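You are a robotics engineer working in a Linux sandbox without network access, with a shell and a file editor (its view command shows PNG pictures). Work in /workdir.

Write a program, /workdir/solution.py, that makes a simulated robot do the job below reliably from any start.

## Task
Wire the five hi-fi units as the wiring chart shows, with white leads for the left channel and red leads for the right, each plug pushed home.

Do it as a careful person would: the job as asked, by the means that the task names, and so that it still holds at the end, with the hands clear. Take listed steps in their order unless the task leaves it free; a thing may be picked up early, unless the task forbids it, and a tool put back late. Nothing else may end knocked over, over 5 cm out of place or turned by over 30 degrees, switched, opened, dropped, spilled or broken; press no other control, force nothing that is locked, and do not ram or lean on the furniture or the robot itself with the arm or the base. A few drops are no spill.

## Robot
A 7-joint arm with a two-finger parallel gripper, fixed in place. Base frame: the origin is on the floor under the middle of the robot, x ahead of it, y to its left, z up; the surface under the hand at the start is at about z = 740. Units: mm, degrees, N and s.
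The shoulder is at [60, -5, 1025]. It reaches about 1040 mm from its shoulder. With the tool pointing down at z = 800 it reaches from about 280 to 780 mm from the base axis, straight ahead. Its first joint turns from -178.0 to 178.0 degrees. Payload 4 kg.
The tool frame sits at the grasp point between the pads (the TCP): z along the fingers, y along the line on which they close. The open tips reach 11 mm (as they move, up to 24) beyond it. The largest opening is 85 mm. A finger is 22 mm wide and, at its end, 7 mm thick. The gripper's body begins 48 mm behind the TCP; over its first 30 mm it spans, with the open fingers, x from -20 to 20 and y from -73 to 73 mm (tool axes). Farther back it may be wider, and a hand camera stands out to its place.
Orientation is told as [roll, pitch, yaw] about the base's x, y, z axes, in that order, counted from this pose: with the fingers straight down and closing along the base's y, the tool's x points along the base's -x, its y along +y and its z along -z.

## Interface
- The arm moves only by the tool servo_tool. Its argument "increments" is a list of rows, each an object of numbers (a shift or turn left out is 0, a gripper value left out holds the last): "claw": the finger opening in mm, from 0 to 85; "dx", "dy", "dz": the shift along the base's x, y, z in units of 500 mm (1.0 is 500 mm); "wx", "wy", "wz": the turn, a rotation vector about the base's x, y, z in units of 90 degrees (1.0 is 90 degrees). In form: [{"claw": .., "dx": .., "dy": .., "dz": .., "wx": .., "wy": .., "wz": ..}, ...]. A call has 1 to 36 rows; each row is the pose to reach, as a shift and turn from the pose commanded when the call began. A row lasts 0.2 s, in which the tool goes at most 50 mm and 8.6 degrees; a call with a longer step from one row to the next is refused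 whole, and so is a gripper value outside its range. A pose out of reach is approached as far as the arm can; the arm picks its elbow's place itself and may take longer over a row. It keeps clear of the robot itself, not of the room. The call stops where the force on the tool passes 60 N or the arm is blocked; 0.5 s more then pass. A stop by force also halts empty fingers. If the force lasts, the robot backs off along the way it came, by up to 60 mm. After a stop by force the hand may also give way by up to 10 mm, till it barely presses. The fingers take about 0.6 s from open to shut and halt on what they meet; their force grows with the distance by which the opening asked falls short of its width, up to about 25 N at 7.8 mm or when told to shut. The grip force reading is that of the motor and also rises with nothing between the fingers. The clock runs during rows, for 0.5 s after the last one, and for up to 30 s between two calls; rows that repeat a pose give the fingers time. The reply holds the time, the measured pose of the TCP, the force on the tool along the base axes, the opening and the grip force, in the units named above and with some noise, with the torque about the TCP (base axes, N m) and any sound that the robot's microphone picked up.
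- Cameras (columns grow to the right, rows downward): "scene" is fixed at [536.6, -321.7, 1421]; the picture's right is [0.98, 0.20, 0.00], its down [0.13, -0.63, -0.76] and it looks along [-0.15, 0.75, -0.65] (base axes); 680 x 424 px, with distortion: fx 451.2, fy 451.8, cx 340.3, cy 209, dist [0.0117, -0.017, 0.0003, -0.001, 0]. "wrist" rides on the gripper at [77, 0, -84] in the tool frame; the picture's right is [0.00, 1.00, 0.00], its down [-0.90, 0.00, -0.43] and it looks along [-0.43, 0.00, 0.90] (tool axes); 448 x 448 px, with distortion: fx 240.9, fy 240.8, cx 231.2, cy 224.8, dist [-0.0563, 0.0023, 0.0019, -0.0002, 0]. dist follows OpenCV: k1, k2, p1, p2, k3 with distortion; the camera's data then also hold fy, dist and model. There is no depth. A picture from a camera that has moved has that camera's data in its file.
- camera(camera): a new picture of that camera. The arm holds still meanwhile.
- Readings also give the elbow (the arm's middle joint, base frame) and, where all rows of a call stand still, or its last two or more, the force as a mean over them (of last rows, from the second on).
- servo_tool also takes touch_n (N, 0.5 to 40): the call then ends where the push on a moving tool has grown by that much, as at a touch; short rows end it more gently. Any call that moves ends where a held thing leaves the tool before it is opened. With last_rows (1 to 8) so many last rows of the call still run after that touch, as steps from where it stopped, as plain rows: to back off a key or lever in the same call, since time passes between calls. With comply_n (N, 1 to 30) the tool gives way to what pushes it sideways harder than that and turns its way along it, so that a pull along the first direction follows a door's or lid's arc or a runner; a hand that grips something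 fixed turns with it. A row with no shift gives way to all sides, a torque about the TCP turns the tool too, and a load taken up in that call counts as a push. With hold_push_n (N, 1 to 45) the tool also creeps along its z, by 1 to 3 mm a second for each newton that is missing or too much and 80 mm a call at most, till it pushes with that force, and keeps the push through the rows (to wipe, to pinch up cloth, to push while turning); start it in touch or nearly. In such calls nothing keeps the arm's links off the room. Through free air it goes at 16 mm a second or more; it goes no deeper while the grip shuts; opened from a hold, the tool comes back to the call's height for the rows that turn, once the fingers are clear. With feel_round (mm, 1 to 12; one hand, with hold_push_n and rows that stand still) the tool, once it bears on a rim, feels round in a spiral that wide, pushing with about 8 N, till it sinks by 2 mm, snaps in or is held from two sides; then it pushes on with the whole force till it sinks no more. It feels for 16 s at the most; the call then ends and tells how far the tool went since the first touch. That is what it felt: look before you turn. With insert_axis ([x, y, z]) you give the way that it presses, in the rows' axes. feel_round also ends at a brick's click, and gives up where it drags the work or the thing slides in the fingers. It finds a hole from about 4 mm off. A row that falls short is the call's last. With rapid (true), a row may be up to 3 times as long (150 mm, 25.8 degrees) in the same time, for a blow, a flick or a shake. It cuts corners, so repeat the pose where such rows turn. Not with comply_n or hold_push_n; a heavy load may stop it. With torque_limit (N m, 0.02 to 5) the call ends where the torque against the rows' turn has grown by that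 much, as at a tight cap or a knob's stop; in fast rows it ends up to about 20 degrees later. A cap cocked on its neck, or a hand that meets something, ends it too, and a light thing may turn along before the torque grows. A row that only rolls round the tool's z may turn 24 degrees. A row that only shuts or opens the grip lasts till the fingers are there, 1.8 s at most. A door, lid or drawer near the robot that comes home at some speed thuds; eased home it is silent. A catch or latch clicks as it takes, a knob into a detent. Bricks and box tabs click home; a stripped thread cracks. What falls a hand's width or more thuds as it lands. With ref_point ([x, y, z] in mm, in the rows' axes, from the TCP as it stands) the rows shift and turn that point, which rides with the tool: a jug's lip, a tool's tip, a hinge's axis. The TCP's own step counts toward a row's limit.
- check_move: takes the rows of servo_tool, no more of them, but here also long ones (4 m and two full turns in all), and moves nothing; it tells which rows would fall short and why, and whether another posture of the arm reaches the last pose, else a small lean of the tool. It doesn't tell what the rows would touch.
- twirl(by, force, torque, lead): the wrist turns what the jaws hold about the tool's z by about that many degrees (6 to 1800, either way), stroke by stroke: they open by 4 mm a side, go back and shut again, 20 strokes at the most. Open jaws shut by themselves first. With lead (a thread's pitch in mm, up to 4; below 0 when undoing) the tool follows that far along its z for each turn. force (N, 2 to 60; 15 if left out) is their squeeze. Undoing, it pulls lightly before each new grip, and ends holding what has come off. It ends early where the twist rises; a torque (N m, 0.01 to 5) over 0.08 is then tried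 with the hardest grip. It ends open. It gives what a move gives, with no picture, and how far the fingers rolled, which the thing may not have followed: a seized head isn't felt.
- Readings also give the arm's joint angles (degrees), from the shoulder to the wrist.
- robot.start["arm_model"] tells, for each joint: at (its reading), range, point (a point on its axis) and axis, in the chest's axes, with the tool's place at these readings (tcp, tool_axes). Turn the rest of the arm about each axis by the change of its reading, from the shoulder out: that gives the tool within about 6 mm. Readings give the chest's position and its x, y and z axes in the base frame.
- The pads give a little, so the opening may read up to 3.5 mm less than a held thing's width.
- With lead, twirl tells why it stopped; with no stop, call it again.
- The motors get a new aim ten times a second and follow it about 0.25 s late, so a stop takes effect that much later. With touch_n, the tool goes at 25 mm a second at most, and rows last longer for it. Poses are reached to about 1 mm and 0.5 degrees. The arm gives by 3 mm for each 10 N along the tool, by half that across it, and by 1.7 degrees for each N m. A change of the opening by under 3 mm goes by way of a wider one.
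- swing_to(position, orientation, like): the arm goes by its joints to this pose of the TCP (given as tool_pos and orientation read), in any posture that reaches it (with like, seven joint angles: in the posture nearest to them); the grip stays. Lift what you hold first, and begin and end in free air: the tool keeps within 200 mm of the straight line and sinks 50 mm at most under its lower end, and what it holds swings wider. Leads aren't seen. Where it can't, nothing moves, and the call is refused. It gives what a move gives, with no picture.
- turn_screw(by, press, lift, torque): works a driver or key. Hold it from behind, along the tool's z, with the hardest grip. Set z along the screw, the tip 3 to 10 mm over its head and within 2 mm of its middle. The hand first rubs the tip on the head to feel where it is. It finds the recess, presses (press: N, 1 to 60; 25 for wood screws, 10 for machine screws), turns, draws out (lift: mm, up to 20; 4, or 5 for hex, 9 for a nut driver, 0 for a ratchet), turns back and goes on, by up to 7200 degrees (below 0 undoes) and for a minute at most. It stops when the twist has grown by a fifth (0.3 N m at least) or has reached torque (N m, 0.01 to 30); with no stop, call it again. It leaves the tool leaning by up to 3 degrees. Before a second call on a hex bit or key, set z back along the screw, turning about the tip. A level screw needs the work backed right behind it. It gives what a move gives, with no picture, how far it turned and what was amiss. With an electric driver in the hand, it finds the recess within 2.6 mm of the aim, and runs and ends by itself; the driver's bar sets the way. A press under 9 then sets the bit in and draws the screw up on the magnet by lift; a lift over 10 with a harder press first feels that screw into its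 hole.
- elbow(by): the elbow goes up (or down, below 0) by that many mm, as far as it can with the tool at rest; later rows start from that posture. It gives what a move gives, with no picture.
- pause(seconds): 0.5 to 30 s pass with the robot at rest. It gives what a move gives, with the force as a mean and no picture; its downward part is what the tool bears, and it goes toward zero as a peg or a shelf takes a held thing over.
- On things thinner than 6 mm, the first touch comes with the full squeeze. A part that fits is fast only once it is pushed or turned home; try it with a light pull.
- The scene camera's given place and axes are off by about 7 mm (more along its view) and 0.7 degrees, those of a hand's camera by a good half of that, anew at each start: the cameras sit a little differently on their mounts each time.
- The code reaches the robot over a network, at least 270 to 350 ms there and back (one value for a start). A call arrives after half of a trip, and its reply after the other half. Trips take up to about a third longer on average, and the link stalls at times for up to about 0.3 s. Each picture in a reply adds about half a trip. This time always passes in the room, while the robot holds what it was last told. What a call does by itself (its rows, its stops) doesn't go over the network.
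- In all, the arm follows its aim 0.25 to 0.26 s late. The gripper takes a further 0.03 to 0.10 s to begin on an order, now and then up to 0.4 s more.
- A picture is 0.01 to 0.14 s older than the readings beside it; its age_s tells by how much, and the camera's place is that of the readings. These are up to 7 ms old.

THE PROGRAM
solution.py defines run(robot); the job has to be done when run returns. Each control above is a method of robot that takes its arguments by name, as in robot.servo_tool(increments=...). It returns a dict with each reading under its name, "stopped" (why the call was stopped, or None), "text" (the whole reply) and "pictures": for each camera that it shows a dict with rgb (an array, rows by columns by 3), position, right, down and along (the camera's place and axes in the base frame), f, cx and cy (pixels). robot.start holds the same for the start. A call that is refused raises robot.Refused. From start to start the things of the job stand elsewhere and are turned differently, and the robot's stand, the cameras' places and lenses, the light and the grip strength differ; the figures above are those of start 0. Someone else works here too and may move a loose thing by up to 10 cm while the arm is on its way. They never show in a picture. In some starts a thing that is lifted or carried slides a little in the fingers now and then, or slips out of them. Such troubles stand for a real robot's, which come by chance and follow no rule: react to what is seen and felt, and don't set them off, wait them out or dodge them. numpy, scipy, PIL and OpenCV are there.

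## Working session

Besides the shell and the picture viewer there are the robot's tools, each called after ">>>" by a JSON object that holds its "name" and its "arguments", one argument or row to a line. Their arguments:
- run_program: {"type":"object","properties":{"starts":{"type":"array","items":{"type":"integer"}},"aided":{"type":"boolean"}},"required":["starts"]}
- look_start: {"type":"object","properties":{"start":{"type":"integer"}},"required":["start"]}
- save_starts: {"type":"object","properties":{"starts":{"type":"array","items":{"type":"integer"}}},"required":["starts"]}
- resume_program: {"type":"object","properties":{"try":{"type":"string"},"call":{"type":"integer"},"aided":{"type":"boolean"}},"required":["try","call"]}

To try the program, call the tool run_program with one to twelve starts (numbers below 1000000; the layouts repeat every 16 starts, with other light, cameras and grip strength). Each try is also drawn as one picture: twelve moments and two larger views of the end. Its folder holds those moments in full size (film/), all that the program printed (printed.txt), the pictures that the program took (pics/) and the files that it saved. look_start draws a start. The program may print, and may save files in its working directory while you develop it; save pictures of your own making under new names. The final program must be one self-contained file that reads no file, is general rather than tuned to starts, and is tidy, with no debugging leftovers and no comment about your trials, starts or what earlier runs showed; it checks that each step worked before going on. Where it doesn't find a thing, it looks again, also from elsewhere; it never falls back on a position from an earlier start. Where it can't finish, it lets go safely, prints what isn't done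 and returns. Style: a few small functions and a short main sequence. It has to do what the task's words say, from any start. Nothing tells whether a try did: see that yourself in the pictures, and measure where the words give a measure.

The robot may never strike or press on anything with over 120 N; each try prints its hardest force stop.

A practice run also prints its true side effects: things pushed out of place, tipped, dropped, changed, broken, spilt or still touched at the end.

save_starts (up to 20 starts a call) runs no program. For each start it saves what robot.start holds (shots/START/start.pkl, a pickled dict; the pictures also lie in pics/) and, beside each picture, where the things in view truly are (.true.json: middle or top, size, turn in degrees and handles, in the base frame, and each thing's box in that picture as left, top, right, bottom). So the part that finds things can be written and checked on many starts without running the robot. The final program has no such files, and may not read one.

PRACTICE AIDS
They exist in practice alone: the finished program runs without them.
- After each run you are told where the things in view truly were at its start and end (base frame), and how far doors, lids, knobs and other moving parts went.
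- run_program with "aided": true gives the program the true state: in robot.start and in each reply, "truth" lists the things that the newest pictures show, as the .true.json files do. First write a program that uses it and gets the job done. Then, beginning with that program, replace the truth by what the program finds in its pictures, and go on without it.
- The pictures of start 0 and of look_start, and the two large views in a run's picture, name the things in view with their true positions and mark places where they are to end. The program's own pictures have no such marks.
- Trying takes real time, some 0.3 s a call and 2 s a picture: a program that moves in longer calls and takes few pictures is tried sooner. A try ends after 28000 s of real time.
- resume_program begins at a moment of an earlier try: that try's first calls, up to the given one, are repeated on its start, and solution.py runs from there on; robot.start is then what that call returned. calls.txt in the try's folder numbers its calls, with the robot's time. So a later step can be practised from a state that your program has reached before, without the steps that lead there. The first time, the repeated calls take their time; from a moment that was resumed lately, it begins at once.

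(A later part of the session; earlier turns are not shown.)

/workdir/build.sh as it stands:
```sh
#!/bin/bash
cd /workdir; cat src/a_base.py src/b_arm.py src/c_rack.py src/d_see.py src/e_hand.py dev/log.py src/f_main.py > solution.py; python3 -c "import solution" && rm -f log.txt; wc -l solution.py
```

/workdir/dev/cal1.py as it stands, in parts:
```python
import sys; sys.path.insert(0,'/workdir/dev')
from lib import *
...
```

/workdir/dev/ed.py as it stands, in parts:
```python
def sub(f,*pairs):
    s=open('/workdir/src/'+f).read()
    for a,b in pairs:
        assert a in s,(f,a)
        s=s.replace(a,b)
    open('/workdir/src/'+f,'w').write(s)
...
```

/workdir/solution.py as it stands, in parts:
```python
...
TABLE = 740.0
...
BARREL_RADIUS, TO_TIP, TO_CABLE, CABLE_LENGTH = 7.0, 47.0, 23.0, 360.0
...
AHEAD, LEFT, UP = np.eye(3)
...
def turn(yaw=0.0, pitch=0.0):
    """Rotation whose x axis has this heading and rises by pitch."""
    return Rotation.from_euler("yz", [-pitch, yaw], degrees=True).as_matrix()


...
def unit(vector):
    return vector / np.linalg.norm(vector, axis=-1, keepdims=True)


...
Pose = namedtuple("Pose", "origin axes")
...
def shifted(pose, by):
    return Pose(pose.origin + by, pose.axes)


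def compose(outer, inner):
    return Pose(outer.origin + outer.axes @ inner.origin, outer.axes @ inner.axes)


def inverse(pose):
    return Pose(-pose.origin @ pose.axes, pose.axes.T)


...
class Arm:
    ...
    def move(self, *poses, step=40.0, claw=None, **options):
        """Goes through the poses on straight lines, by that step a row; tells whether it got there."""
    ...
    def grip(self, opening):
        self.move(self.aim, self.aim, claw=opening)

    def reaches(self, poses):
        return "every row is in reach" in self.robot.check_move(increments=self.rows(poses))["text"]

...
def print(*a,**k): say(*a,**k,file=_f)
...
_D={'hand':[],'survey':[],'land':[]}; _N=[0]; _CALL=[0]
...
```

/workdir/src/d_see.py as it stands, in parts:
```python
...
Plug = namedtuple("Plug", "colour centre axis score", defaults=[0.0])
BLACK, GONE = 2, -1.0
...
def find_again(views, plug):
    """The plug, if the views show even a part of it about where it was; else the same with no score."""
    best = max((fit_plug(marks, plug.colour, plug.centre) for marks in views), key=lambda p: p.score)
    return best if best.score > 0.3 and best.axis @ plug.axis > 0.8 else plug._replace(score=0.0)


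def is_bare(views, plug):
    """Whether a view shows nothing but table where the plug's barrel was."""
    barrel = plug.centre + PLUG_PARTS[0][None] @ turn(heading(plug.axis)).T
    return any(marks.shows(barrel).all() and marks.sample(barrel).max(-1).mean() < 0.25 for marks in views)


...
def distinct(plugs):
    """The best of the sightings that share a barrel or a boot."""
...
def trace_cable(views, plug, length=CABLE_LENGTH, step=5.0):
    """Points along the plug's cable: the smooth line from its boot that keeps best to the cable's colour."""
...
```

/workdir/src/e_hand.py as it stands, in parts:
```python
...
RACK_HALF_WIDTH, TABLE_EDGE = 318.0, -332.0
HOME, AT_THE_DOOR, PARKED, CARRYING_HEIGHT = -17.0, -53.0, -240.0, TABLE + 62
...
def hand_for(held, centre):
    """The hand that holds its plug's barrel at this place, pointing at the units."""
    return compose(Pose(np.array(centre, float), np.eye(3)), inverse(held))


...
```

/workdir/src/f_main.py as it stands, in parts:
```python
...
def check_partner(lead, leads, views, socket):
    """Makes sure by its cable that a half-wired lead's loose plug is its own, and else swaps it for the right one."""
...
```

```bash
cd /workdir && cat src/d_see.py src/e_hand.py
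```

```text
# ---------------------------------------------------------------- seeing plugs and cables

Plug = namedtuple("Plug", "colour centre axis score", defaults=[0.0])
BLACK, GONE = 2, -1.0


def marked(view):
    """The view with three layers: how much each pixel looks like a white lead, a red lead and black rubber."""
    mat = view.sample(grid([-280.0, -330.0, TABLE], [5, 0, 0], [0, 5, 0], 52, 132)).reshape(-1, 3)
    mat = mat[(mat[:, 2] > 55) & (mat[:, 2] > 0.9 * mat[:, 0])]
    mat = np.median(mat, axis=0) if len(mat) > 20 else 230 * MAT_COLOUR
    r, g, b = np.moveaxis(view.layers / np.minimum(mat / MAT_COLOUR, 255), -1, 0)
    marks, level = copy.copy(view), view.layers / mat
    marks.layers = np.dstack([ramp(level.min(-1), 1.15, 1.7) * ramp(b / (r + 0.01), 0.78, 0.9),
                              ramp((r - np.maximum(g, b)) / (r + 0.1), 0.1, 0.5) * ramp(r, 0.25, 0.4),
                              ramp(level.max(-1), 0.85, 0.5)]).astype(np.float32)
    return marks


def spots(alongs, asides, radius=0.0):
    """Points on a plug's surface: along its axis from the barrel's middle, aside, and toward the eye."""
    return np.array([(u, v, np.sqrt(max(radius ** 2 - v * v, 0))) for u in alongs for v in asides])


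PLUG_PARTS = [spots(np.arange(-11.5, 12, 3), (-5.5, -3, 0, 3, 5.5), BARREL_RADIUS),
              spots(np.arange(-11.5, 12, 3), (-9.5, -8.3, 8.3, 9.5)),
              spots((-20.5, -18.5, -16.5, -14.5), (-1.5, 0, 1.5), 4.0),
              spots((-26, -29), (-1, 0, 1), 2.2)]


def likeness(marks, colour, centres, axes):
    """How well plugs with these barrel centres and axes fit the view, up to 1."""
    aside = unit(np.cross(marks.eye - centres, axes))
    frames = np.stack(np.broadcast_arrays(axes, aside, np.cross(axes, aside)), -2)
    barrel, flanks, boot, cable = (marks.sample(centres[..., None, :] + part @ frames).mean(-2) for part in PLUG_PARTS)
    k = COLOURS.index(colour)
    return ((barrel[..., k] - 0.6 * flanks[..., k]) * (0.6 + 0.4 * boot[..., BLACK] - 0.4 * boot[..., k])
            * (0.5 + 0.5 * ramp(cable[..., k], 0, 0.7)))


def fit_plug(marks, colour, centre):
    """The lying plug near this place that fits the view best."""
    yaws, best = np.arange(0, 360, 12.0), None
    for reach, swing in ((6.0, 6.0), (2.0, 4.0), (0.8, 2.0)):
        shifts = reach * grid([-1, -1, 0], [1 / 3, 0, 0], [0, 1 / 3, 0], 7, 7).reshape(-1, 1, 3)
        axes = np.array([turn(yaw)[:, 0] for yaw in yaws])
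        scores = likeness(marks, colour, centre + shifts, axes)
        i, j = np.unravel_index(np.argmax(scores), scores.shape)
        centre, best = centre + shifts[i, 0], Plug(colour, centre + shifts[i, 0], axes[j], scores[i, j])
        yaws = yaws[j] + swing * np.linspace(-1.5, 1.5, 7)
    return best


def find_plugs(marks, taken=()):
    """The plugs that lie loose in the view, but for those that sit in the sockets taken."""
    places = grid([-330.0, -420.0, TABLE + BARREL_RADIUS], [1, 0, 0], [0, 1, 0], 430, 850)
    open_table = (places[..., 0] < -5) | (abs(places[..., 1]) > 315)
    near = np.linalg.norm(places - marks.eye, axis=-1) < 1.5 * (marks.eye[2] - TABLE)
    layers, plugs = marks.sample(places), []
    for k, colour in enumerate(COLOURS):
        thick = cv2.GaussianBlur(layers[..., k], (0, 0), 4.5) * open_table * near
        for at in peaks(thick, 0.5, 9):
            plug = fit_plug(marks, colour, places[at])
            sight = unit(plug.centre - marks.eye)
            if plug.score > 0.4 and all(np.linalg.norm(np.cross(home - marks.eye, sight)) > 12 for home in taken):
                plugs.append(plug._replace(score=plug.score * np.sqrt(-sight[2])))
    return distinct(plugs)


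def find_again(views, plug):
    """The plug, if the views show even a part of it about where it was; else the same with no score."""
    best = max((fit_plug(marks, plug.colour, plug.centre) for marks in views), key=lambda p: p.score)
    return best if best.score > 0.3 and best.axis @ plug.axis > 0.8 else plug._replace(score=0.0)


def is_bare(views, plug):
    """Whether a view shows nothing but table where the plug's barrel was."""
    barrel = plug.centre + PLUG_PARTS[0][None] @ turn(heading(plug.axis)).T
    return any(marks.shows(barrel).all() and marks.sample(barrel).max(-1).mean() < 0.25 for marks in views)


def seat_depth(views, colour, socket):
    """The x of the barrel that sits in this socket, or None if the views show none."""
    depths = np.arange(-40, -10, 0.5)
    scores = np.max([likeness(marks, colour, socket + np.outer(depths, AHEAD), AHEAD) for marks in views], axis=0)
    return depths[np.argmax(scores)] if scores.max() > 0.4 else None


def distinct(plugs):
    """The best of the sightings that share a barrel or a boot."""
    kept = []
    for plug in sorted(plugs, key=lambda p: -p.score):
        if all(np.linalg.norm(plug.centre - other.centre - back * (plug.axis - other.axis)) > least
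               for other in kept for back, least in ((0, 11), (17, 9))):
            kept.append(plug)
    return kept


def cable_marks(views, colour, points):
    """How much the table looks like such a cable at these points, each in the nearest view that shows it."""
    nearest = np.argmax([marks.shows(points) / np.linalg.norm(points - marks.eye, axis=-1) for marks in views], axis=0)
    return np.choose(nearest, [marks.sample(points)[..., COLOURS.index(colour)] for marks in views])


def trace_cable(views, plug, length=CABLE_LENGTH, step=5.0):
    """Points along the plug's cable: the smooth line from its boot that keeps best to the cable's colour."""
    bends = np.radians(np.arange(-20, 21, 4))
    paths = np.array([[[*(plug.centre - TO_CABLE * plug.axis)[:2], TABLE + 3]]])
    yaws, scores = np.radians([heading(-plug.axis)]), np.zeros(1)
    for _ in range(int(length / step)):
        yaws = yaws[:, None] + bends
        ends = paths[:, -1:] + step * np.stack([np.cos(yaws), np.sin(yaws), 0 * yaws], -1)
        scores = (scores[:, None] + cable_marks(views, plug.colour, ends) - 2.5 * bends ** 2).ravel()
        yaws, ends, order = yaws.ravel(), ends.reshape(-1, 3), np.argsort(-scores)
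        cells = np.round(np.column_stack([ends / 1.5, yaws / 0.1])[order])
        keep = order[np.sort(np.unique(cells, axis=0, return_index=True)[1])[:150]]
        paths = np.concatenate([paths[keep // len(bends)], ends[keep, None]], axis=1)
        yaws, scores = yaws[keep], scores[keep]
    return paths[0]


def pair_plugs(views, plugs):
    """Sorts plugs of one colour into the pairs that share a cable; where it is out of sight, neighbours pair up."""
    centres = np.array([plug.centre for plug in plugs])
    boots = centres - TO_CABLE * np.array([plug.axis for plug in plugs])
    miss = np.array([cdist(trace_cable(views, plug)[-12:], boots).min(0) for plug in plugs])
    cost = 3 * np.minimum(np.minimum(miss, miss.T), 25) + 0.3 * cdist(centres, centres)
    pairs = []
    for pair in sorted(itertools.combinations(range(len(plugs)), 2), key=lambda pair: cost[pair]):
        if not set(pair) & set(sum(pairs, ())):
            pairs.append(pair)
    return [[plugs[i] for i in pair] for pair in pairs]


PLUG_RIMS = [(spots([-22.2], (-1, 0, 1), 2.8), -1), (spots([-11.7], (-2, -1, 0, 1, 2), 4.6), 1),
             (spots([15.6], (-4.5, -3, 3, 4.5), BARREL_RADIUS), -1)]


def slid_plug(view, colour, guess, tip_x=None):
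    """The pose of a held plug that may have slid along, slid up or tipped from the guess, as its rims show it.
    The tip's x is known if it has just met a unit's front."""
    best, doubt = np.zeros(3), (4, 1, 2) if tip_x is None else (4, 3, 5)
    for reach, count in ((16.0, 33), (2.0, 17)):
        offsets = np.stack(np.meshgrid(*[np.linspace(-reach, reach, count)] * 3), -1).reshape(count, -1, 3)
        slips = best + offsets * [1, 0.5, 1.5]
        centres = guess.origin + slips[..., :2] @ guess.axes[:, ::2].T
        cos, sin = np.cos(np.radians(slips[..., 2:])), np.sin(np.radians(slips[..., 2:]))
        along, aside, up = guess.axes.T
        frames = np.stack(np.broadcast_arrays(cos * along + sin * up, aside, cos * up - sin * along), -2)
        score, steps = -1.5 * np.log1p((slips / doubt) ** 2).sum(-1), []
        for (rim, sign), weight in zip(PLUG_RIMS, (16, 16, 16 if colour == "red" else 3)):
            before, after = (view.sample(centres + np.moveaxis((rim + [u, 0, 0]) @ frames, -2, 0)).mean(0)
                             for u in (-0.7, 0.7))
            steps.append(sign * (after - before) @ [1, -(colour == "red"), 0])
            score += weight * steps[-1] / max(steps[-1].max(), 10)
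        if tip_x is not None:
            score -= np.minimum((centres[..., 0] + TO_TIP * frames[..., 0, 0] - tip_x) ** 2, 25)
        at = np.unravel_index(np.argmax(score), score.shape)
        best = slips[at]
    print('   slid', best.round(1), [int(step[at]) for step in steps])  #DBG
    return Pose(centres[at], frames[at].T) if sum(step[at] > 5 for step in steps) > 1 else guess


# ---------------------------------------------------------------- handling a plug

FINGER_REACH, FINGER_WIDTH, FINGER_THICKNESS, OPENING = 23.9, 22.0, 7.0, 23.0
HAND_OUTLINE = np.array(
    [(a * np.interp(z, [40, 48, 78, 100], [12, 20, 20, 40]), b * np.interp(z, [16, 27, 49, 69], [20, 43, 55, 65]), z)
     for z in range(-24, 100, 6) for a in (-1, 1) for b in (-1, 0, 1)]
    + [CAMERA_ON_HAND + corner for corner in itertools.product((-22, 22), repeat=3)])
RACK_HALF_WIDTH, TABLE_EDGE = 318.0, -332.0
HOME, AT_THE_DOOR, PARKED, CARRYING_HEIGHT = -17.0, -53.0, -240.0, TABLE + 62
Landing = namedtuple("Landing", "cost along aside opening pinned crossed")


def hand_at(point, yaw, lean, height):
    """The hand with its fingertips over this point and their lowest edge that high over the table."""
    axes = turn(yaw, lean)
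    tips = [*point[:2], TABLE + height + FINGER_WIDTH / 2 * abs(axes[2, 0])]
    return Pose(tips + FINGER_REACH * axes[:, 2], axes)


def hand_for(held, centre):
    """The hand that holds its plug's barrel at this place, pointing at the units."""
    return compose(Pose(np.array(centre, float), np.eye(3)), inverse(held))


def in_hand(hand, centre):
    """The pose in the hand of a level plug, once the fingers have shut on it."""
    held = compose(inverse(hand), Pose(centre, turn(heading(hand.axes[:, 0]))))
    return Pose(held.origin * [1, 0, 1], held.axes)


def has_room(hand):
    """Whether the hand is over the table and keeps off the units and the things to the left of the mat."""
    x, y, z = (hand.origin + HAND_OUTLINE @ hand.axes.T).T
    return hand.origin[0] > TABLE_EDGE + 20 and not np.any(
        (x > -3) & (abs(y) < RACK_HALF_WIDTH) & (z < TABLE + UNIT_HEIGHT + 5)
        | (y > np.interp(x, [-170, -140], [445, 398])) & (z < TABLE + 115))


def leans_for(plug):
    """The leans of the hand in which it has room to take the plug."""
    return [lean for lean in (10, 0, -5, 18, 26) if has_room(hand_at(plug.centre, heading(plug.axis), lean, 0))]


def look_closely(arm, plug, goal):
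    """Looks down on a plug, in a posture that can pick it and take it to the goal; gives the view and the lean."""
    yaw, leans, plans = heading(plug.axis), leans_for(plug), []
    for lean in leans:
        axes, grip = turn(yaw, max(lean - 10, 0)), hand_at(plug.centre, yaw, lean, 0)
        eye = plug.centre - (55 + 4 * max(lean - 10, 0)) * plug.axis + 210 * UP
        plans.append([Pose(eye - axes @ CAMERA_ON_HAND, axes), shifted(grip, 15 * plug.axis),
                      shifted(grip, -8 * plug.axis), hand_for(in_hand(grip, plug.centre), goal)])
    lean = leans[arm.travel(*plans, claw=OPENING)]
    return marked(arm.look()), lean


def distance_from(plugs, places):
    """How far each place lies outside these plugs, seen from above."""
    alongs = np.arange(-21.0, 46.0, 3.0)
    radii = np.interp(alongs, [-21, -12, -9, 12, 18], [3.5, 5, BARREL_RADIUS, BARREL_RADIUS, 3])
    gaps = [(cdist(places[..., :2].reshape(-1, 2), (p.centre + np.outer(alongs, p.axis))[:, :2]) - radii).min(1)
            for p in plugs]
    return np.min(gaps + [np.full(places[..., 0].size, 99.0)], axis=0).reshape(places.shape[:-1])


def clutter(marks, plug, places, own):
    """How much each place looks like a part of another lead. A cable of the plug's own colour does not show
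    on its barrel, but is taken to lie there if it shows close before and behind it."""
    white, red, _ = np.moveaxis(ramp(marks.sample(places), 0.3, 0.7), -1, 0)
    along = (places - plug.centre) @ plug.axis
    in_line = abs((places - plug.centre) @ np.cross(UP, plug.axis)) < 11
    on_metal, on_boot = along > 12, abs(along + 17) < 3
    if plug.colour == "red":
        same, other = red * ((own > 1.5) | (along > 18) | on_boot), white * ((own > 1.5) | ~on_metal)
    else:
        same, other = white * ((own > 1.5) | on_boot), red
    before, behind = (same[in_line & (abs(along - middle) < 12)].mean() for middle in (26, -24))
    return np.maximum.reduce([same, other, (min(before, behind) > 0.04) * (own < 0) * (abs(along) < 12)])


def plan_landing(arm, marks, plug, lean, others, tried):
    """Where the fingertips come down astride the plug or its cable with no other lead under or between them.
    Off the barrel, they have to slide to it, which is better done from behind and not from far.
    It also tells whether another cable pins the plug's tip, and whether one lies over it behind the fingers."""
    yaw, along = heading(plug.axis), np.arange(-90, 91)[:, None]
    places = grid(plug.centre + turn(yaw) @ [-90, -40, 0], plug.axis, turn(yaw)[:, 1], 181, 81)
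    cable = cdist(places[..., :2].reshape(-1, 2), trace_cable([marks], plug, 80)[:, :2]).min(1).reshape(181, 81)
    own = np.minimum(distance_from([plug], places), cable - 3)
    solid = 1.0 * (distance_from(others, places) < 0.5)
    foreign = np.maximum(clutter(marks, plug, places, own), solid)
    size = (int(FINGER_WIDTH) + 3, int(FINGER_THICKNESS) + 4)
    under = ndimage.uniform_filter(np.maximum(foreign, own < 0) + 3 * solid, size)
    under += 0.3 * ndimage.maximum_filter(distance_from([plug, *others], places) < 0.5, (size[0] + 10, size[1] - 2))
    pinned = foreign[100:150, 30:51].mean() > 0.02
    crossed = np.cumsum((foreign * (own < 0) * (along > -45)).sum(1)) > 8
    passed = np.cumsum(ndimage.uniform_filter(solid, (size[0], 35))[:, 40:41], axis=0)
    slide = 0.002 * abs(along) + 0.1 * (along < -7) + 0.25 * (along > 2) + 0.1 * abs(passed - passed[90])
    slide = slide + sum(0.5 * np.exp(-((along - earlier) / 15) ** 2) for earlier in tried)
    slide = slide + [[0 if has_room(hand_at(place, yaw, lean, 0)) else 99] for place in places[:, 40]]
    rear = next((u for u in (-34, -20) if arm.reaches([hand_at(places[90 + u - 6, 40], yaw, lean, 20)])), -7)
    slide = slide + 99 * (along < rear)
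    landings = []
    for opening in (23, 19, 15, 11):
        side = int(opening + FINGER_THICKNESS) // 2
        cost = (5 * (np.roll(under, side, 1) + np.roll(under, -side, 1)) + slide
                + 8 * ndimage.uniform_filter(foreign, (size[0], opening)) + 9 * (own > opening / 2 - 5)
                + 0.004 * (23 - opening) + 0.005 * abs(np.arange(-40, 41)))[20:-30, 25:-25]
        i, j = np.unravel_index(np.argmin(cost), cost.shape)
        landings.append(Landing(cost[i, j], i - 70, j - 15, opening, pinned, crossed[min(i + 20, 90)]))
    print('   landing', np.round(min(landings), 2).tolist())  #DBG
    _dbg_land(marks, places, foreign, own, min(landings)[:4])  #DBG
    return min(landings)


def land(arm, point, yaw, lean, opening, sight=UP):
    """Brings the fingertips down along a line of sight till they feel the table; gives the table's offset."""
    def at(height):
        return hand_at(point + sight * (height - BARREL_RADIUS) / sight[2], yaw, lean, height)

    arm.go(at(100), at(38), step=(40, 20), claw=opening)
    arm.move(at(19), at(-4), step=(5, 1.5), touch_n=3.5)
    offset = arm.pose.origin[2] - at(0).origin[2]
    print('   touch', round(offset, 1), (arm.pose.origin - at(offset).origin).round(1))  #DBG
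    if offset > 5.5:
        arm.move(at(offset + 20), step=5, touch_n=6)
        raise Trouble("the fingers came down on something")
    return offset


def check_gap(arm, least=11.5, most=16.0):
    if not least < arm.gap < most:
        raise Trouble("the fingers do not hold the right thing")


def pick(arm, marks, plug, lean, landing):
    """Takes a loose plug by its barrel and draws it out from under other cables; gives its pose in the hand."""
    yaw = heading(plug.axis)
    point = plug.centre + turn(yaw) @ [landing.along, landing.aside, 0]
    floor = land(arm, point, yaw, lean, landing.opening, unit(marks.eye - point))
    astride, at_barrel = (hand_at(plug.centre + along * plug.axis, yaw, lean, floor + 0.8)
                          for along in (landing.along, 0 if landing.along < 0 else -4))
    if not -7 <= landing.along <= 2:
        arm.move(astride, astride, astride, at_barrel, step=5, claw=OPENING - 1, touch_n=8)
    elif abs(landing.aside) > 1:
        arm.move(astride)
    arm.grip(0)
    check_gap(arm)
    held = in_hand(arm.pose, plug.centre + min(floor, 2.0) * UP)
    if landing.pinned or landing.cost > 0.05:
        back = landing.pinned * np.clip(plug.centre[0] - PARKED + 22, 0, 45)
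        start = shifted(arm.aim, 4 * UP)
        drawn = Pose(start.origin + 12 * UP - back * plug.axis, start.axes @ turn(0, -back / 5))
        if not arm.move(start, drawn, shifted(drawn, 35 * UP), step=5, touch_n=7):
            arm.move(start, step=5, touch_n=3)
            raise Trouble("the lead is caught")
    return held


def push_home(arm, held, socket):
    """Feels the plug into the socket and pushes it to the end; tells whether it snapped in."""
    def at(depth):
        return hand_for(held, socket + depth * AHEAD)

    arm.move(at(AT_THE_DOOR), at(-41), at(HOME - 12), step=(5, 2, 5), touch_n=7)
    if "snap" not in arm.reading["text"] and compose(arm.pose, held).origin[0] > -41:
        arm.move(at(HOME + 17), step=2, touch_n=18)
    print('   pushed', (compose(arm.pose, held).origin - socket).round(1), 'snap' in arm.reading['text'])  #DBG
    return "snap" in arm.reading["text"]


def leave_plug(arm):
    arm.go(arm.aim, arm.aim, shifted(arm.aim, [-12, 0, 70]), step=20, claw=OPENING + 1)


def plug_in(arm, colour, held, socket):
    """Pushes the held plug home and lets go; after each miss it looks how the plug sits and aims anew."""
    tip_x = None
    for offset in (0 * UP, 0 * UP, 3 * UP, -3 * UP, 2.5 * LEFT, -2.5 * LEFT):
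        check_gap(arm)
        held = compose(inverse(arm.pose), slid_plug(arm.look(), colour, compose(arm.pose, held), tip_x))
        _dbg_hand(arm, colour, held, socket)  #DBG
        if held.axes[0, 0] < np.cos(np.radians(35)) or not has_room(hand_for(held, socket + (HOME - 4) * AHEAD)):
            raise Trouble("the plug sits badly in the fingers")
        if push_home(arm, held, socket + offset):
            return leave_plug(arm)
        tip_x = 0.5 if abs(compose(arm.pose, held).origin[0] + TO_TIP) < 8 else None
    raise Trouble("the plug did not go in")


def carry(arm, held, socket):
    """Takes the plug over the other leads to before its socket."""
    lifted = shifted(arm.aim, [-6, 0, CARRYING_HEIGHT - compose(arm.aim, held).origin[2]])
    arm.go(lifted, hand_for(held, [AT_THE_DOOR - 20, socket[1], CARRYING_HEIGHT]), step=(15, 25))
    if np.linalg.norm(arm.force) > 12:
        raise Trouble("the lead is caught")


def take_hold(arm, socket, depth):
    """Grips a plug that sticks out of its socket; gives its pose in the hand."""
    held = in_hand(hand_at(np.zeros(2), 0, 10, 0), (TABLE + BARREL_RADIUS) * UP)
    grip = hand_for(held, socket + depth * AHEAD)
    arm.travel([shifted(grip, [-15, 0, 80]), grip], claw=OPENING + 1)
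    arm.go(grip, step=5, touch_n=4)
    arm.grip(0)
    return held


def parking_place(plug, others):
    """Where the plug can lie beyond the wired cables' loops: about in line with its cable, and clear of the others."""
    line = plug.centre[1] + 0.3 * plug.axis[1] * (PARKED - plug.centre[0])
    places = np.array([[PARKED, y, TABLE + BARREL_RADIUS] for y in range(-320, 321, 5)])
    return places[np.argmin(abs(places[:, 1] - line) + 3 * np.maximum(30 - distance_from(others, places), 0))]


def park(arm, held, place):
    """Draws the held plug back to this place, or as far as its cable allows, and lowers it to the table."""
    if arm.gap > 3:
        x, _, z = compose(arm.aim, held).origin
        drawn = shifted(arm.aim, [min(AT_THE_DOOR - 10 - x, 0), 0, max(TABLE + 25 - z, 0)])
        if arm.move(drawn, step=5, touch_n=15) and not arm.move(hand_for(held, place + 18 * UP), step=5, touch_n=6):
            way = np.linalg.norm(drawn.origin - arm.aim.origin)
            arm.move(between(arm.aim, drawn, 25 / max(way, 25)), step=5, touch_n=6)
        arm.move(shifted(arm.aim, UP * (place[2] + 1 - compose(arm.aim, held).origin[2])), step=4, touch_n=3)


def let_go(arm):
    """Opens the fingers and lifts them clear; a cable that has caught on them is slackened till it slips off."""
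    arm.grip(np.clip(arm.gap, OPENING + 3, 85))
    for opening in (26, 17, 26, 45, 17):
        if arm.move(shifted(arm.aim, UP * max(TABLE + 130 - arm.aim.origin[2], 0)), step=5, touch_n=6):
            return
        slack = np.clip([-100 - arm.aim.origin[0], 10 * arm.force[1], 0], -30, 30)
        arm.move(shifted(arm.aim, slack), step=5, claw=opening, touch_n=6)


def tow_options(views, plug, place):
    """(cost, hold, yaw, goal) for each hold on the plug's cable from which it can be drawn toward the place."""
    cable = trace_cable(views, plug)
    doubt = np.cumsum(1 - cable_marks(views, plug.colour, cable)) / 20
    way = unit(place - plug.centre - 35 * plug.axis)
    for i in range(4, 45):
        goal = np.clip(place + (TO_CABLE + 5 * i) * way, [-295, -330, 0], [PARKED, 300, np.inf])
        for yaw in wrap(heading(cable[i + 2] - cable[i - 2]) + np.array([0, 180])):
            beside = cable[i] + spots(range(-12, 13, 3), (-16, -13, -10, -7, 7, 10, 13, 16)) @ turn(yaw).T
            crowd = sum(cable_marks(views, colour, beside).mean() for colour in COLOURS)
            faint = 1 - cable_marks(views, plug.colour, cable[i - 3:i + 4]).mean()
            if has_room(hand_at(cable[i], yaw, 0, 0)):
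                yield 5 * crowd + faint + doubt[i] + i / 60 + abs(yaw) / 900, cable[i], yaw, goal


def tow(arm, views, plug, place, tried):
    """Draws a plug into the open by its cable."""
    options = [(cost + sum(np.linalg.norm(hold - earlier) < 20 for earlier in tried), hold, yaw, goal)
               for cost, hold, yaw, goal in tow_options(views, plug, place)]
    if not options:
        raise Trouble("there is no room to take hold of the cable")
    cost, hold, yaw, goal = min(options, key=lambda option: option[0])
    tried.append(hold)
    print('   tow', round(cost, 2), hold.round(), round(yaw), goal.round())  #DBG
    leans, end = (0, 12, -12), hand_at(goal, np.clip(yaw, -30, 30), -12, 20)
    lean = leans[arm.travel(*([hand_at(hold, yaw, lean, 130), hand_at(hold, yaw, lean, 0), end] for lean in leans),
                            claw=16)]
    land(arm, hold, yaw, lean, 16)
    arm.grip(0)
    check_gap(arm, 1, 7)
    arm.move(hand_at(hold, yaw, lean, 20), end, step=5, touch_n=6)
    arm.move(shifted(arm.aim, -13 * UP), step=5, touch_n=3)
```

```bash
cd /workdir && cat src/f_main.py; cat dev/log.py; cat dev/xfault2.py; cat dev/ed.py
```

```text
# ---------------------------------------------------------------- the job

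FIRST_STATIONS = [(-175, -290), (-175, -100), (-175, 100), (-175, 290)]
STATIONS = [(-150, -240), (-150, 0), (-150, 240)]
MORE_STATIONS = [(-70, -300), (-70, -110), (-70, 110), (-70, 300)]
MOST_MOVES, MOST_FAILURES_IN_A_ROW = 80, 12
MOST_MOVES = 50  #DBG


class Lead:
    """A lead: its loose plugs, the sockets still meant for them, those wired, and what has failed on it."""

    def __init__(self, loose, ends):
        self.colour, self.loose, self.ends, self.wired = loose[0].colour, loose, ends, []
        self.attempts, self.landings, self.tows = 0, [], []

    @property
    def may_fall(self):
        """Whether no socket holds the lead while one of its plugs lies, or has gone, near the table's edge."""
        return not self.wired and any(p.centre[0] < TABLE_EDGE + (130 if p.score == GONE else 60) for p in self.loose)


def survey(arm, stations):
    """Views of the table from these stations."""
    views = []
    for x, y in sorted(stations, key=lambda station: -station[1] * np.sign(arm.pose.origin[1] + 0.01)):
        arm.travel(*([Pose(np.array([x - back, y, TABLE + 200.0]), turn())] for back in (0, 50)), claw=85)
        views.append(marked(arm.look()))
    return views


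def plugs_in(views, taken=()):
    return distinct([plug for marks in views for plug in find_plugs(marks, taken)])


def find_leads(arm, sockets):
    """Pairs the plugs and gives each lead the line of the chart that lies nearest to it. It looks on while plugs
    are missing, and afresh if there are too many, for then a lead was moved between two pictures."""
    views, counts, leads = [], {0}, []
    for stations in (FIRST_STATIONS, MORE_STATIONS, FIRST_STATIONS, MORE_STATIONS):
        views = (views if max(counts) <= 2 * len(CHART) else []) + survey(arm, stations)
        plugs = plugs_in(views)
        counts = {sum(p.colour == colour and p.score > 0.55 for p in plugs) for colour in COLOURS}
        print('   found', counts, [round(float(p.score), 2) for p in plugs])  #DBG
        if counts == {2 * len(CHART)}:
            break
    for colour in COLOURS:
        own = [plug for plug in plugs if plug.colour == colour][:2 * len(CHART)]
        if len(own) < 2 * len(CHART):
            raise Trouble(f"not all {colour} plugs are in sight")
        pairs = sorted(pair_plugs(views, own), key=lambda pair: sum(plug.centre[1] for plug in pair))
        links = sorted(([(*end, colour) for end in link] for link in CHART),
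                       key=lambda ends: sum(sockets[end][1] for end in ends))
        leads += map(Lead, pairs, links)
    return leads


def homes(leads, sockets):
    return [sockets[end] + HOME * AHEAD for lead in leads for end in lead.wired]


def loose_slots(leads, colour):
    return [(lead.loose, i) for lead in leads if lead.colour == colour for i in range(len(lead.loose))]


def follow(leads, views, taken):
    """Gives the loose plugs their new places: each clear sighting goes to a plug, and few plugs move.
    A plug without a sighting stays where it was, but hardly where the table is bare."""
    seen = plugs_in(views, taken)
    for colour in COLOURS:
        slots = loose_slots(leads, colour)
        known, options = [loose[i] for loose, i in slots], [plug for plug in seen if plug.colour == colour]
        again = [find_again(views, plug) for plug in known
                 if all(np.linalg.norm(plug.centre - other.centre) > 11 for other in options)]
        options = distinct(options + [plug for plug in again if plug.score])
        options += [plug._replace(score=GONE if is_bare(views, plug) else 0.0) for plug in known]
        if known:
            scores = np.array([plug.score for plug in options])
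            moved = cdist([plug.centre for plug in known], [plug.centre for plug in options])
            for k, n in zip(*linear_sum_assignment(np.log(moved + 5) - 6 * ramp(scores, 0.45, 0.6) - 2 * scores)):
                loose, i = slots[k]
                if moved[k, n] > 8 or scores[n] < 0.55: print('   moved', colour, loose[i].centre[:2].round(), options[n].centre[:2].round(), round(heading(options[n].axis)), round(scores[n], 2))  #DBG
                loose[i] = options[n]


def check_partner(lead, leads, views, socket):
    """Makes sure by its cable that a half-wired lead's loose plug is its own, and else swaps it for the right one."""
    def miss(plug):
        return cdist(trace_cable(views, plug)[-12:, :2], [[HOME - TO_CABLE, socket[1]]]).min()

    if miss(lead.loose[0]) > 40:
        loose, i = min(loose_slots(leads, lead.colour), key=lambda slot: miss(slot[0][slot[1]]))
        if miss(loose[i]) < 18:
            print('   SWAP', loose[i].centre.round(), lead.loose[0].centre.round())  #DBG
            loose[i], lead.loose[0] = lead.loose[0], loose[i]


def take_stock(arm, leads, sockets, thorough):
    """Looks where the loose plugs lie and how the wired ones sit; gives the views and the plugs that stick out."""
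    def depths():
        return {end: seat_depth(views, lead.colour, sockets[end]) for lead in leads for end in lead.wired}

    views = survey(arm, STATIONS)
    if thorough or None in depths().values():
        views += survey(arm, MORE_STATIONS)
    seats = depths()
    print('   seats', [None if d is None else float(d) for d in seats.values()])  #DBG
    for lead in leads:
        for end in [end for end in lead.wired if seats[end] is None]:
            lead.wired.remove(end)
            lead.ends.append(end)
            lead.loose.append(Plug(lead.colour, np.array([-110, sockets[end][1], TABLE + BARREL_RADIUS]), AHEAD))
    follow(leads, views, homes(leads, sockets))
    for lead in leads:
        if lead.wired and lead.loose:
            check_partner(lead, leads, views, sockets[lead.wired[0]])
    return views, {end: depth for end, depth in seats.items() if depth is not None and depth < HOME - 3}


def in_the_way(lead, leads, sockets):
    """The loose plugs, each with its lead, that this lead's cable will lie on or around once it is wired."""
    first, second = (sockets[end][1] for end in lead.ends + lead.wired)
    half = abs(first - second) / 2

    def inside(x, y, _):
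        across, out = abs(y - (first + second) / 2) / (half + 28), max(-40 - x, 0) / (223 - 0.64 * half)
        return x > PARKED + (90 if lead.wired else 28) and across ** 2.5 + out ** 2.5 < 1

    return [(other, plug) for other in leads for plug in other.loose
            if other is not lead and other.attempts < 10 and inside(*plug.centre)]


def next_move(leads, sockets):
    """(lead, plug, socket's name), with no name for a plug that has to be parked. One lead is finished before
    the next, but one that may fall is made fast at once. A lead's first plug goes to the socket that opens
    the cable's loop, so that the second stays put."""
    lead = min((lead for lead in leads if lead.ends), key=lambda lead: (
        10 * (lead.attempts // 8) - 9 * len(lead.wired) - 15 * lead.may_fall + len(in_the_way(lead, leads, sockets))
        - max(plug.centre[0] for plug in lead.loose) / 400))
    obstacles = in_the_way(lead, leads, sockets)
    if obstacles and not lead.may_fall:
        return *max(obstacles, key=lambda obstacle: obstacle[1].centre[0]), None

    def cost(move):
        plug, end = move
        apart = plug.centre - np.mean([p.centre for p in lead.loose], axis=0)
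        outward = np.cross(UP, plug.axis) * np.sign(np.cross(plug.axis, apart)[2])
        way = sockets[end] + HOME * AHEAD - plug.centre
        crossed = apart[1] * (sockets[end][1] - np.mean([sockets[name][1] for name in lead.ends])) < 0
        return (ramp(unit(way) @ outward, 0.5, 0) + abs(way[1]) / 700 + 0.5 * crossed
                + ramp(plug.score, 0.6, 0.3) + 3 * (not leans_for(plug)))

    return lead, *min(itertools.product(lead.loose, lead.ends), key=cost)


def grasp(arm, lead, plug, goal, taken):
    """Picks the plug up and gives its pose in the hand, or None if the fingers cannot get at it where it lies
    or would catch in a wired cable on their way back."""
    if not leans_for(plug) or len(lead.landings) > 1:
        return None
    marks, lean = look_closely(arm, plug, goal)
    seen = find_again([marks], plug)
    if not seen.score:
        lead.landings.append(np.inf)
        raise Trouble("the plug is not where it was")
    others = [p for p in find_plugs(marks, taken) if p.score > 0.5 and np.linalg.norm(p.centre - seen.centre) > 11]
    others += [Plug(None, home - back * AHEAD, AHEAD) for home in taken for back in (0, 30)]
    landing = plan_landing(arm, marks, seen, lean, others, lead.landings)
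    snared = landing.crossed and goal[0] < plug.centre[0] and any(abs(home[1] - plug.centre[1]) < 120 for home in taken)
    if landing.cost + 0.7 * snared > 0.45 + 0.3 * len(lead.tows):
        return None
    lead.landings.append(landing.along)
    return pick(arm, marks, seen, lean, landing)


def wire(arm, lead, plug, end, socket, held, place):
    """Takes the held plug to its socket and pushes it home, or else parks it. The next survey checks it."""
    lead.loose = [other for other in lead.loose if other is not plug]
    lead.ends.remove(end)
    lead.wired.append(end)
    try:
        carry(arm, held, socket)
        plug_in(arm, lead.colour, held, socket)
    except Trouble:
        park(arm, held, place)
        raise
    lead.attempts, lead.landings, lead.tows = 0, [], []


def advance(arm, leads, sockets, views):
    """Wires one plug, or draws one into the open: because it is in the way, or to get at it."""
    lead, plug, end = next_move(leads, sockets)
    print('MOVE', _N[0], 't', arm.reading['time_s'], plug.colour, plug.centre[:2].round(), round(heading(plug.axis)), round(plug.score, 2), *((end, round(sockets[end][1])) if end else ['PARK']))  #DBG
    _dbg_survey(views, leads, plug)  #DBG
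    place = parking_place(plug, [p for other in leads for p in other.loose if p is not plug])
    lead.attempts += 1
    held = grasp(arm, lead, plug, sockets[end] if end else place, homes(leads, sockets))
    if held and end:
        return wire(arm, lead, plug, end, sockets[end], held, place)
    lead.landings = []
    if held:
        park(arm, held, place)
        lead.loose = [Plug(plug.colour, place, AHEAD) if p is plug else p for p in lead.loose]
    else:
        tow(arm, views, plug, place, lead.tows)
    let_go(arm)


def push_again(arm, end, socket, depth):
    """Pushes home a plug that sticks out of its socket, or else lays it down for a new try.
    One that is only a little way out does not snap again."""
    held = take_hold(arm, socket, depth)
    try:
        if depth > HOME - 10:
            check_gap(arm)
            arm.move(hand_for(held, socket + (HOME + 12) * AHEAD), step=2, touch_n=15)
            return leave_plug(arm)
        plug_in(arm, end[2], held, socket)
    except Trouble:
        park(arm, held, np.array([PARKED + 50, socket[1], TABLE + BARREL_RADIUS]))
        raise


def wire_all(arm, leads, sockets):
    """Works till a look over the rack shows every plug home; gives the sockets that are not done."""
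    failures, undone = 0, list(sockets)
    for moves_left in range(MOST_MOVES, -1, -1):
        try:
            views, sticking_out = take_stock(arm, leads, sockets, failures > 0)
            undone = [*sticking_out, *(end for lead in leads for end in lead.ends)]
            if not undone or not moves_left or failures >= MOST_FAILURES_IN_A_ROW:
                _dbg_survey(views, leads, None)  #DBG
                break
            if sticking_out:
                print('AGAIN', undone[0])  #DBG
                push_again(arm, undone[0], sockets[undone[0]], sticking_out[undone[0]])
            else:
                advance(arm, leads, sockets, views)
            failures = 0
        except (Trouble, arm.robot.Refused) as trouble:
            print(f"Trying again: {trouble}.")
            say(_N[0], 'trouble:', trouble)  #DBG
            failures += 1
            let_go(arm)
        _N[0] += 1  #DBG
    return undone


def run(robot):
    robot = _Log(robot)  #DBG
    arm = Arm(robot)
    try:
        sockets = find_sockets(arm)
        _dbg_rack(arm, sockets)  #DBG
        undone = wire_all(arm, find_leads(arm, sockets), sockets)
        say('left', undone, 'moves', _N[0])  #DBG
        print("Not done: " + ", ".join(map(" ".join, undone)) if undone else "All sixteen plugs are home.")
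    except (Trouble, robot.Refused) as trouble:
        say('STOP', trouble)  #DBG
        print(f"Not done: no lead is wired, because {trouble}.")
        let_go(arm)
# ---- development only: logs calls
import pickle as _pk, time as _tm
_f=open('log.txt','w',buffering=1); say=print
def print(*a,**k): say(*a,**k,file=_f)
class _Log:
    def __init__(s,r): s._r=r; s.start=r.start; s.Refused=r.Refused; s.n=0; s.pics=[]
    def __getattr__(s,k):
        f=getattr(s._r,k)
        def g(**a):
            t=_tm.time(); r=f(**a)
            s.n+=1; _CALL[0]=s.n
            if k=='camera': s.pics.append(s.n); print('  #%d pic'%s.n)
            elif k=='check_move':
                if 'every row' not in r['text']: print('  check:',r['text'].replace('\n',' | ')[:300])
            else:
                x=[l for l in r['text'].split('\n') if l.startswith(('stopped','heard')) or ':' not in l or l.split(':')[0] not in ('time_s','tool_pos','orientation','contact_force','torque','finger_gap','gripper_force','joint angles','elbow',"joints allow a turn about the tool's z of",'chest position','chest axes','mean force')]
                print('  #%d %s t=%.0f'%(s.n,k,r['time_s']),r['tool_pos'],r['orientation'],'F',r.get('mean force',r['contact_force']),'gap',r['finger_gap'],'q',[int(q) for q in r['joint angles']],' | '.join(x)[:200])
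            return r
        return g
_D={'hand':[],'survey':[],'land':[]}; _N=[0]; _CALL=[0]
def _dump(): _pk.dump(_D,open('d.pkl','wb'))
def _dbg_rack(arm,sockets):
    _D.update(frame=tuple(arm.frame),mount=arm.mount,sockets=sockets); print('RACK',arm.frame.origin.round(1),round(heading(arm.frame.axes[:,0]),2),arm.mount.round(2),list(sockets.values())[0].round(1)); _dump()
def _dbg_hand(arm,colour,held,socket):
    _D['hand'].append(dict(n=arm.robot.n,att=_N[0],colour=colour,held=tuple(held),pose=tuple(arm.pose),end=None,socket=socket,gap=arm.gap)); _dump()
def _dbg_survey(views,leads,plug):
    k=_N[0]; _D['survey'].append(dict(att=k,n=len(views),call=_CALL[0],leads=[(l.colour,[tuple(p) for p in l.loose],list(l.ends),list(l.wired)) for l in leads])); _dump()
    G=grid([40,460,744.],[-1.25,0,0],[0,-1.25,0],320,700)
    near=np.argmax([v.shows(G)/np.linalg.norm(G-v.eye,axis=-1) for v in views[:4]],0)
    im=np.choose(near[...,None],[cv2.remap(v.picture['rgb'],v.project(G).astype(np.float32),None,cv2.INTER_CUBIC) for v in views[:4]]).copy()
    px=lambda p:(int((460-p[1])/1.25),int((40-p[0])/1.25))
    for i,l in enumerate(leads):
        for p in l.loose:
            cv2.putText(im,str(i),px(p.centre+[0,-8,0]),0,.4,(0,255,0) if p is plug else (255,255,0),1); cv2.circle(im,px(p.centre),1,(0,0,255),-1); cv2.circle(im,px(p.centre+47*p.axis),1,(0,255,255),-1)
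    cv2.imwrite('s%02d.jpg'%k,im[:,:,::-1])
def _dbg_land(marks,places,foreign,own,best):
    im=cv2.remap(marks.picture['rgb'],marks.project(places).astype(np.float32),None,cv2.INTER_CUBIC)
    im=cv2.resize(im,None,fx=2,fy=2,interpolation=cv2.INTER_CUBIC); _,a,b,o=best; _D['land'].append(dict(att=_N[0],n=_CALL[0]))
    for s in (-1,1):
        c=b+40.5+s*(o/2+3.5); cv2.rectangle(im,(int(2*(c-3.5)),int(2*(a+90.5-11))),(int(2*(c+3.5)),int(2*(a+90.5+11))),(0,255,0),1)
    cv2.imwrite('l%02d.png'%_N[0],im[::-1,::-1,::-1])

# ---- fault injection (development only)
_park, _leave, _follow, _plan = park, leave_plug, follow, plan_landing
_F = {'park': 0, 'leave': 0, 'swap': 0}
def park(arm, held, place):
    _F['park'] += 1
    if _F['park'] in (2, 4):
        place = place * [0, 1, 1] + [-318 if _F['park'] == 2 else -300, 0, 0]; print('Trying: injected brink', place)
    _park(arm, held, place)
def leave_plug(arm):
    _F['leave'] += 1
    if _F['leave'] in (2, 9, 14):
        arm.move(shifted(arm.aim, [-14, 0, 0]), step=1, touch_n={2: 9, 9: 12, 14: 15}[_F['leave']]); print('Trying: injected pull')
    _leave(arm)
def follow(leads, views, taken):
    _follow(leads, views, taken)
    for lead in leads:
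        if lead.wired and lead.loose:
            _F['swap'] += 1
            slots = [s for s in loose_slots(leads, lead.colour) if s[0] is not lead.loose]
            if _F['swap'] in (2, 5) and slots:
                loose, i = min(slots, key=lambda s: np.linalg.norm(s[0][s[1]].centre - lead.loose[0].centre))
                views_ok = cdist(trace_cable(views, lead.loose[0])[-12:, :2], [[-40, _D['sockets'][lead.wired[0]][1]]]).min()
                print('Trying: injected swap', round(views_ok))
                if views_ok < 18: loose[i], lead.loose[0] = lead.loose[0], loose[i]
def plan_landing(*a):
    return _plan(*a)._replace(crossed=False)
def sub(f,*pairs):
    s=open('/workdir/src/'+f).read()
    for a,b in pairs:
        assert a in s,(f,a)
        s=s.replace(a,b)
    open('/workdir/src/'+f,'w').write(s)
def cut(f,start,end,new):
    s=open('/workdir/src/'+f).read(); i=s.index(start); j=s.index(end,i) if end else len(s)
    open('/workdir/src/'+f,'w').write(s[:i]+new+s[j:])
```

```bash
cd /workdir && cp -r src src_v6 && ./final.sh; cp solution.py dev/sol_final3.py
cat > /tmp/e1.py <<'EOF'
import sys; sys.path.insert(0,'/workdir/dev')
from ed import *
sub('d_see.py',
("""    paths = np.array([[[*(plug.centre - TO_CABLE * plug.axis)[:2], TABLE + 3]]])
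""","""    paths = np.array([[plug.centre - TO_CABLE * plug.axis - 4 * UP]])
"""),
("""        scores = (scores[:, None] + cable_marks""","""        ends[..., 2] = np.maximum(ends[..., 2] - step / 4, TABLE + 3)
        scores = (scores[:, None] + cable_marks"""))
sub('e_hand.py',
("[-295, -330, 0], [PARKED, 300, np.inf])","[-295, -330, 0], [place[0], 300, np.inf])"),
('''def parking_place(plug, others):
    """Where the plug can lie beyond the wired cables' loops: about in line with its cable, and clear of the others."""
    line = plug.centre[1] + 0.3 * plug.axis[1] * (PARKED - plug.centre[0])
    places = np.array([[PARKED, y, TABLE + BARREL_RADIUS] for y in range(-320, 321, 5)])
''','''def parking_place(plug, others, x):
    """Where the plug can lie that far from the units: about in line with its cable, and clear of the others."""
    line = plug.centre[1] + 0.3 * plug.axis[1] * (x - plug.centre[0])
    places = np.array([[x, y, TABLE + BARREL_RADIUS] for y in range(-320, 321, 5)])
'''))
sub('f_main.py',
('''    @property
    def may_fall(self):
        """Whether no socket holds the lead while one of its plugs lies, or has gone, near the table's edge."""
        return not self.wired and any(p.centre[0] < TABLE_EDGE + (130 if p.score == GONE else 60) for p in self.loose)
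''','''    @property
    def at_the_edge(self):
        """Whether one of its plugs lies, or has gone, near the table's edge."""
        return any(plug.centre[0] < TABLE_EDGE + (130 if plug.score == GONE else 60) for plug in self.loose)

    @property
    def may_fall(self):
        return self.at_the_edge and not self.wired
'''),
('''        again = [find_again(views, plug) for plug in known
                 if all(np.linalg.norm(plug.centre - other.centre) > 11 for other in options)]
        options = distinct(options + [plug for plug in again if plug.score])
        options += [plug._replace(score=GONE if is_bare(views, plug) else 0.0) for plug in known]
''','''        missed = [plug for plug in known if all(np.linalg.norm(plug.centre - other.centre) > 11 for other in options)]
        options = distinct(options + [plug for plug in (find_again(views, plug) for plug in missed) if plug.score])
        options += [plug._replace(score=GONE if is_bare(views, plug) else 0.0) for plug in missed]
'''),
('''def take_stock(''','''def seek_partner(lead, views, socket):
    """Places a half-wired lead's unseen plug beyond the table's edge, if the cable runs there from its socket."""
    cable = trace_cable(views, Plug(lead.colour, socket + HOME * AHEAD, AHEAD))
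    axis = unit(cable[-1] - cable[-2])
    print('   seek', cable[::8, :2].round().tolist())  #DBG
    if cable[-1, 0] < TABLE_EDGE + 40:
        lead.loose[0] = Plug(lead.colour, cable[-1] + TO_CABLE * axis + 4 * UP, axis)


def take_stock('''),
('''            check_partner(lead, leads, views, sockets[lead.wired[0]])
''','''            check_partner(lead, leads, views, sockets[lead.wired[0]])
            if lead.loose[0].score <= 0:
                seek_partner(lead, views, sockets[lead.wired[0]])
'''),
('''    place = parking_place(plug, [p for other in leads for p in other.loose if p is not plug])
''','''    others = [p for other in leads for p in other.loose if p is not plug]
    place = parking_place(plug, others, PARKED + 80 * lead.at_the_edge)
'''),
("if depth > HOME - 10:","if depth > HOME - 17:"),
("step=2, touch_n=15)\n            return leave_plug","step=2, touch_n=18)\n            return leave_plug"),
('''    snared = landing.crossed and goal[0] < plug.centre[0] and any(abs(home[1] - plug.centre[1]) < 120 for home in taken)
    if landing.cost''','''    near_wired = any(abs(home[1] - plug.centre[1]) < 120 for home in taken)
    snared = landing.crossed and near_wired and goal[0] < plug.centre[0]
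    if landing.cost'''))
EOF
python3 /tmp/e1.py
cat > dev/xfault3.py <<'EOF'

# ---- fault injection (development only): drop a half-wired lead's second plug over the edge
_wire = wire
_F = {'n': 0}
def wire(arm, lead, plug, end, socket, held, place):
    if lead.wired:
        _F['n'] += 1
        if _F['n'] in (1, 4, 7):
            y = _D['sockets'][lead.wired[0]][1]
            y = y + {1: 0, 4: 40, 7: -40}[_F['n']]
            print('Trying: injected overhang', y)
            arm.move(shifted(arm.aim, 40 * UP), step=10)
            side = 1 if compose(arm.aim, held).origin[1] > y else -1
            arm.move(hand_for(held, [-250, y + 40 * side, TABLE + 45]), step=10, touch_n=8)
            for a, x in ((30, -300), (60, -335), (85, -350)):
                p = compose(Pose(np.array([x, y + 30 * side, TABLE + 35]), turn(side * a)), inverse(held))
                if arm.reaches([p]): arm.move(p, step=10, touch_n=8)
            arm.grip(30); arm.move(shifted(arm.aim, 100 * UP), step=10)
            lead.landings = []
            return
    return _wire(arm, lead, plug, end, socket, held, place)
EOF
./build.sh; cat dev/xfault3.py >> solution.py; python3 -c "import solution"; rm -f log.txt; cat dev/sum.sh; for r in runs/027* runs/028*; do grep RACK $r/log.txt; done
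```

```text
1066 solution.py
1148 solution.py
#!/bin/bash
# sum.sh run  : one line per move; plain parts left out
for r in "$@"; do echo; echo "== $r"; grep -E "^MOVE|^AGAIN|Trying|landing|touch |tow |pushed|slid|moved|SWAP|REFUSED|swing_to|Not done|not finished" /workdir/runs/$r/log.txt | grep -v "servo_tool" | sed -E "s/#[0-9]+ swing_to.*/SWING/; s/touch ([-0-9.]+) .*/touch \1/; s/(slid \[[^]]*\]).*/\1/; s/\('([a-z]{3})[a-z]*', '([^']*)'[^)]*\)//" | cut -c1-100 | tr '\n' ' ' | sed 's/MOVE/\n/g' | sed -E "s/ +/ /g; s/\. / /g; s/\.\]/]/g; s/\[ /[/g; s/ \]/]/g; s/white/w/g; s/red/r/g; s/ t [0-9.]+//; s/ touch -?0\.[0-9]//; s/ landing \[-?0\.0[0-4]?, [^]]*\]//; s/ slid \[-?[01](\.[0-9])? -?0(\.[0-9])? -?[01](\.[0-9])?\]//; s/ pushed \[-1[5-8](\.[0-9])? -?0(\.[0-9])? -?[01](\.[0-9])?\] True/ OK/; s/\.0,/,/g; s/\.0\]/]/g; s/moved/>/g"; done; echo
RACK [591.3 312.7   0. ] 44.97 [-2.57 -4.63  7.66 -0.21 -0.02 -0.2 ] [  0.  285.3 774.7]
RACK [524.3 381.4   0. ] 45.05 [-0.33  2.97  2.04  0.32  0.04  0.01] [  0.  288.3 775.3]
RACK [ 345.  -559.9    0. ] -44.99 [ 0.19 -3.46 -0.78 -0.33  0.59  0.35] [  0.  290.3 774.7]
RACK [ 539.2 -151.     0. ] 0.02 [-0.1   1.09  8.45 -0.13  0.03  0.41] [  0.  288.7 774.1]
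RACK [ 589.5 -200.     0. ] -0.0 [ 1.09  0.87 -7.21 -0.   -0.05  0.5 ] [  0.  289.4 774.8]
RACK [524.3 381.4   0. ] 45.05 [-0.3   2.89  2.05  0.31  0.03  0.01] [  0.  288.3 775.3]
RACK [ 589.7 -200.     0. ] 0.03 [ 0.49 -0.37  6.16 -0.29 -0.24 -0.28] [  0.  287.6 774.7]
RACK [ 539.7 -151.     0. ] -0.02 [ 0.39  1.48  8.31 -0.21 -0.03  0.44] [  0.  288.7 774.7]
```

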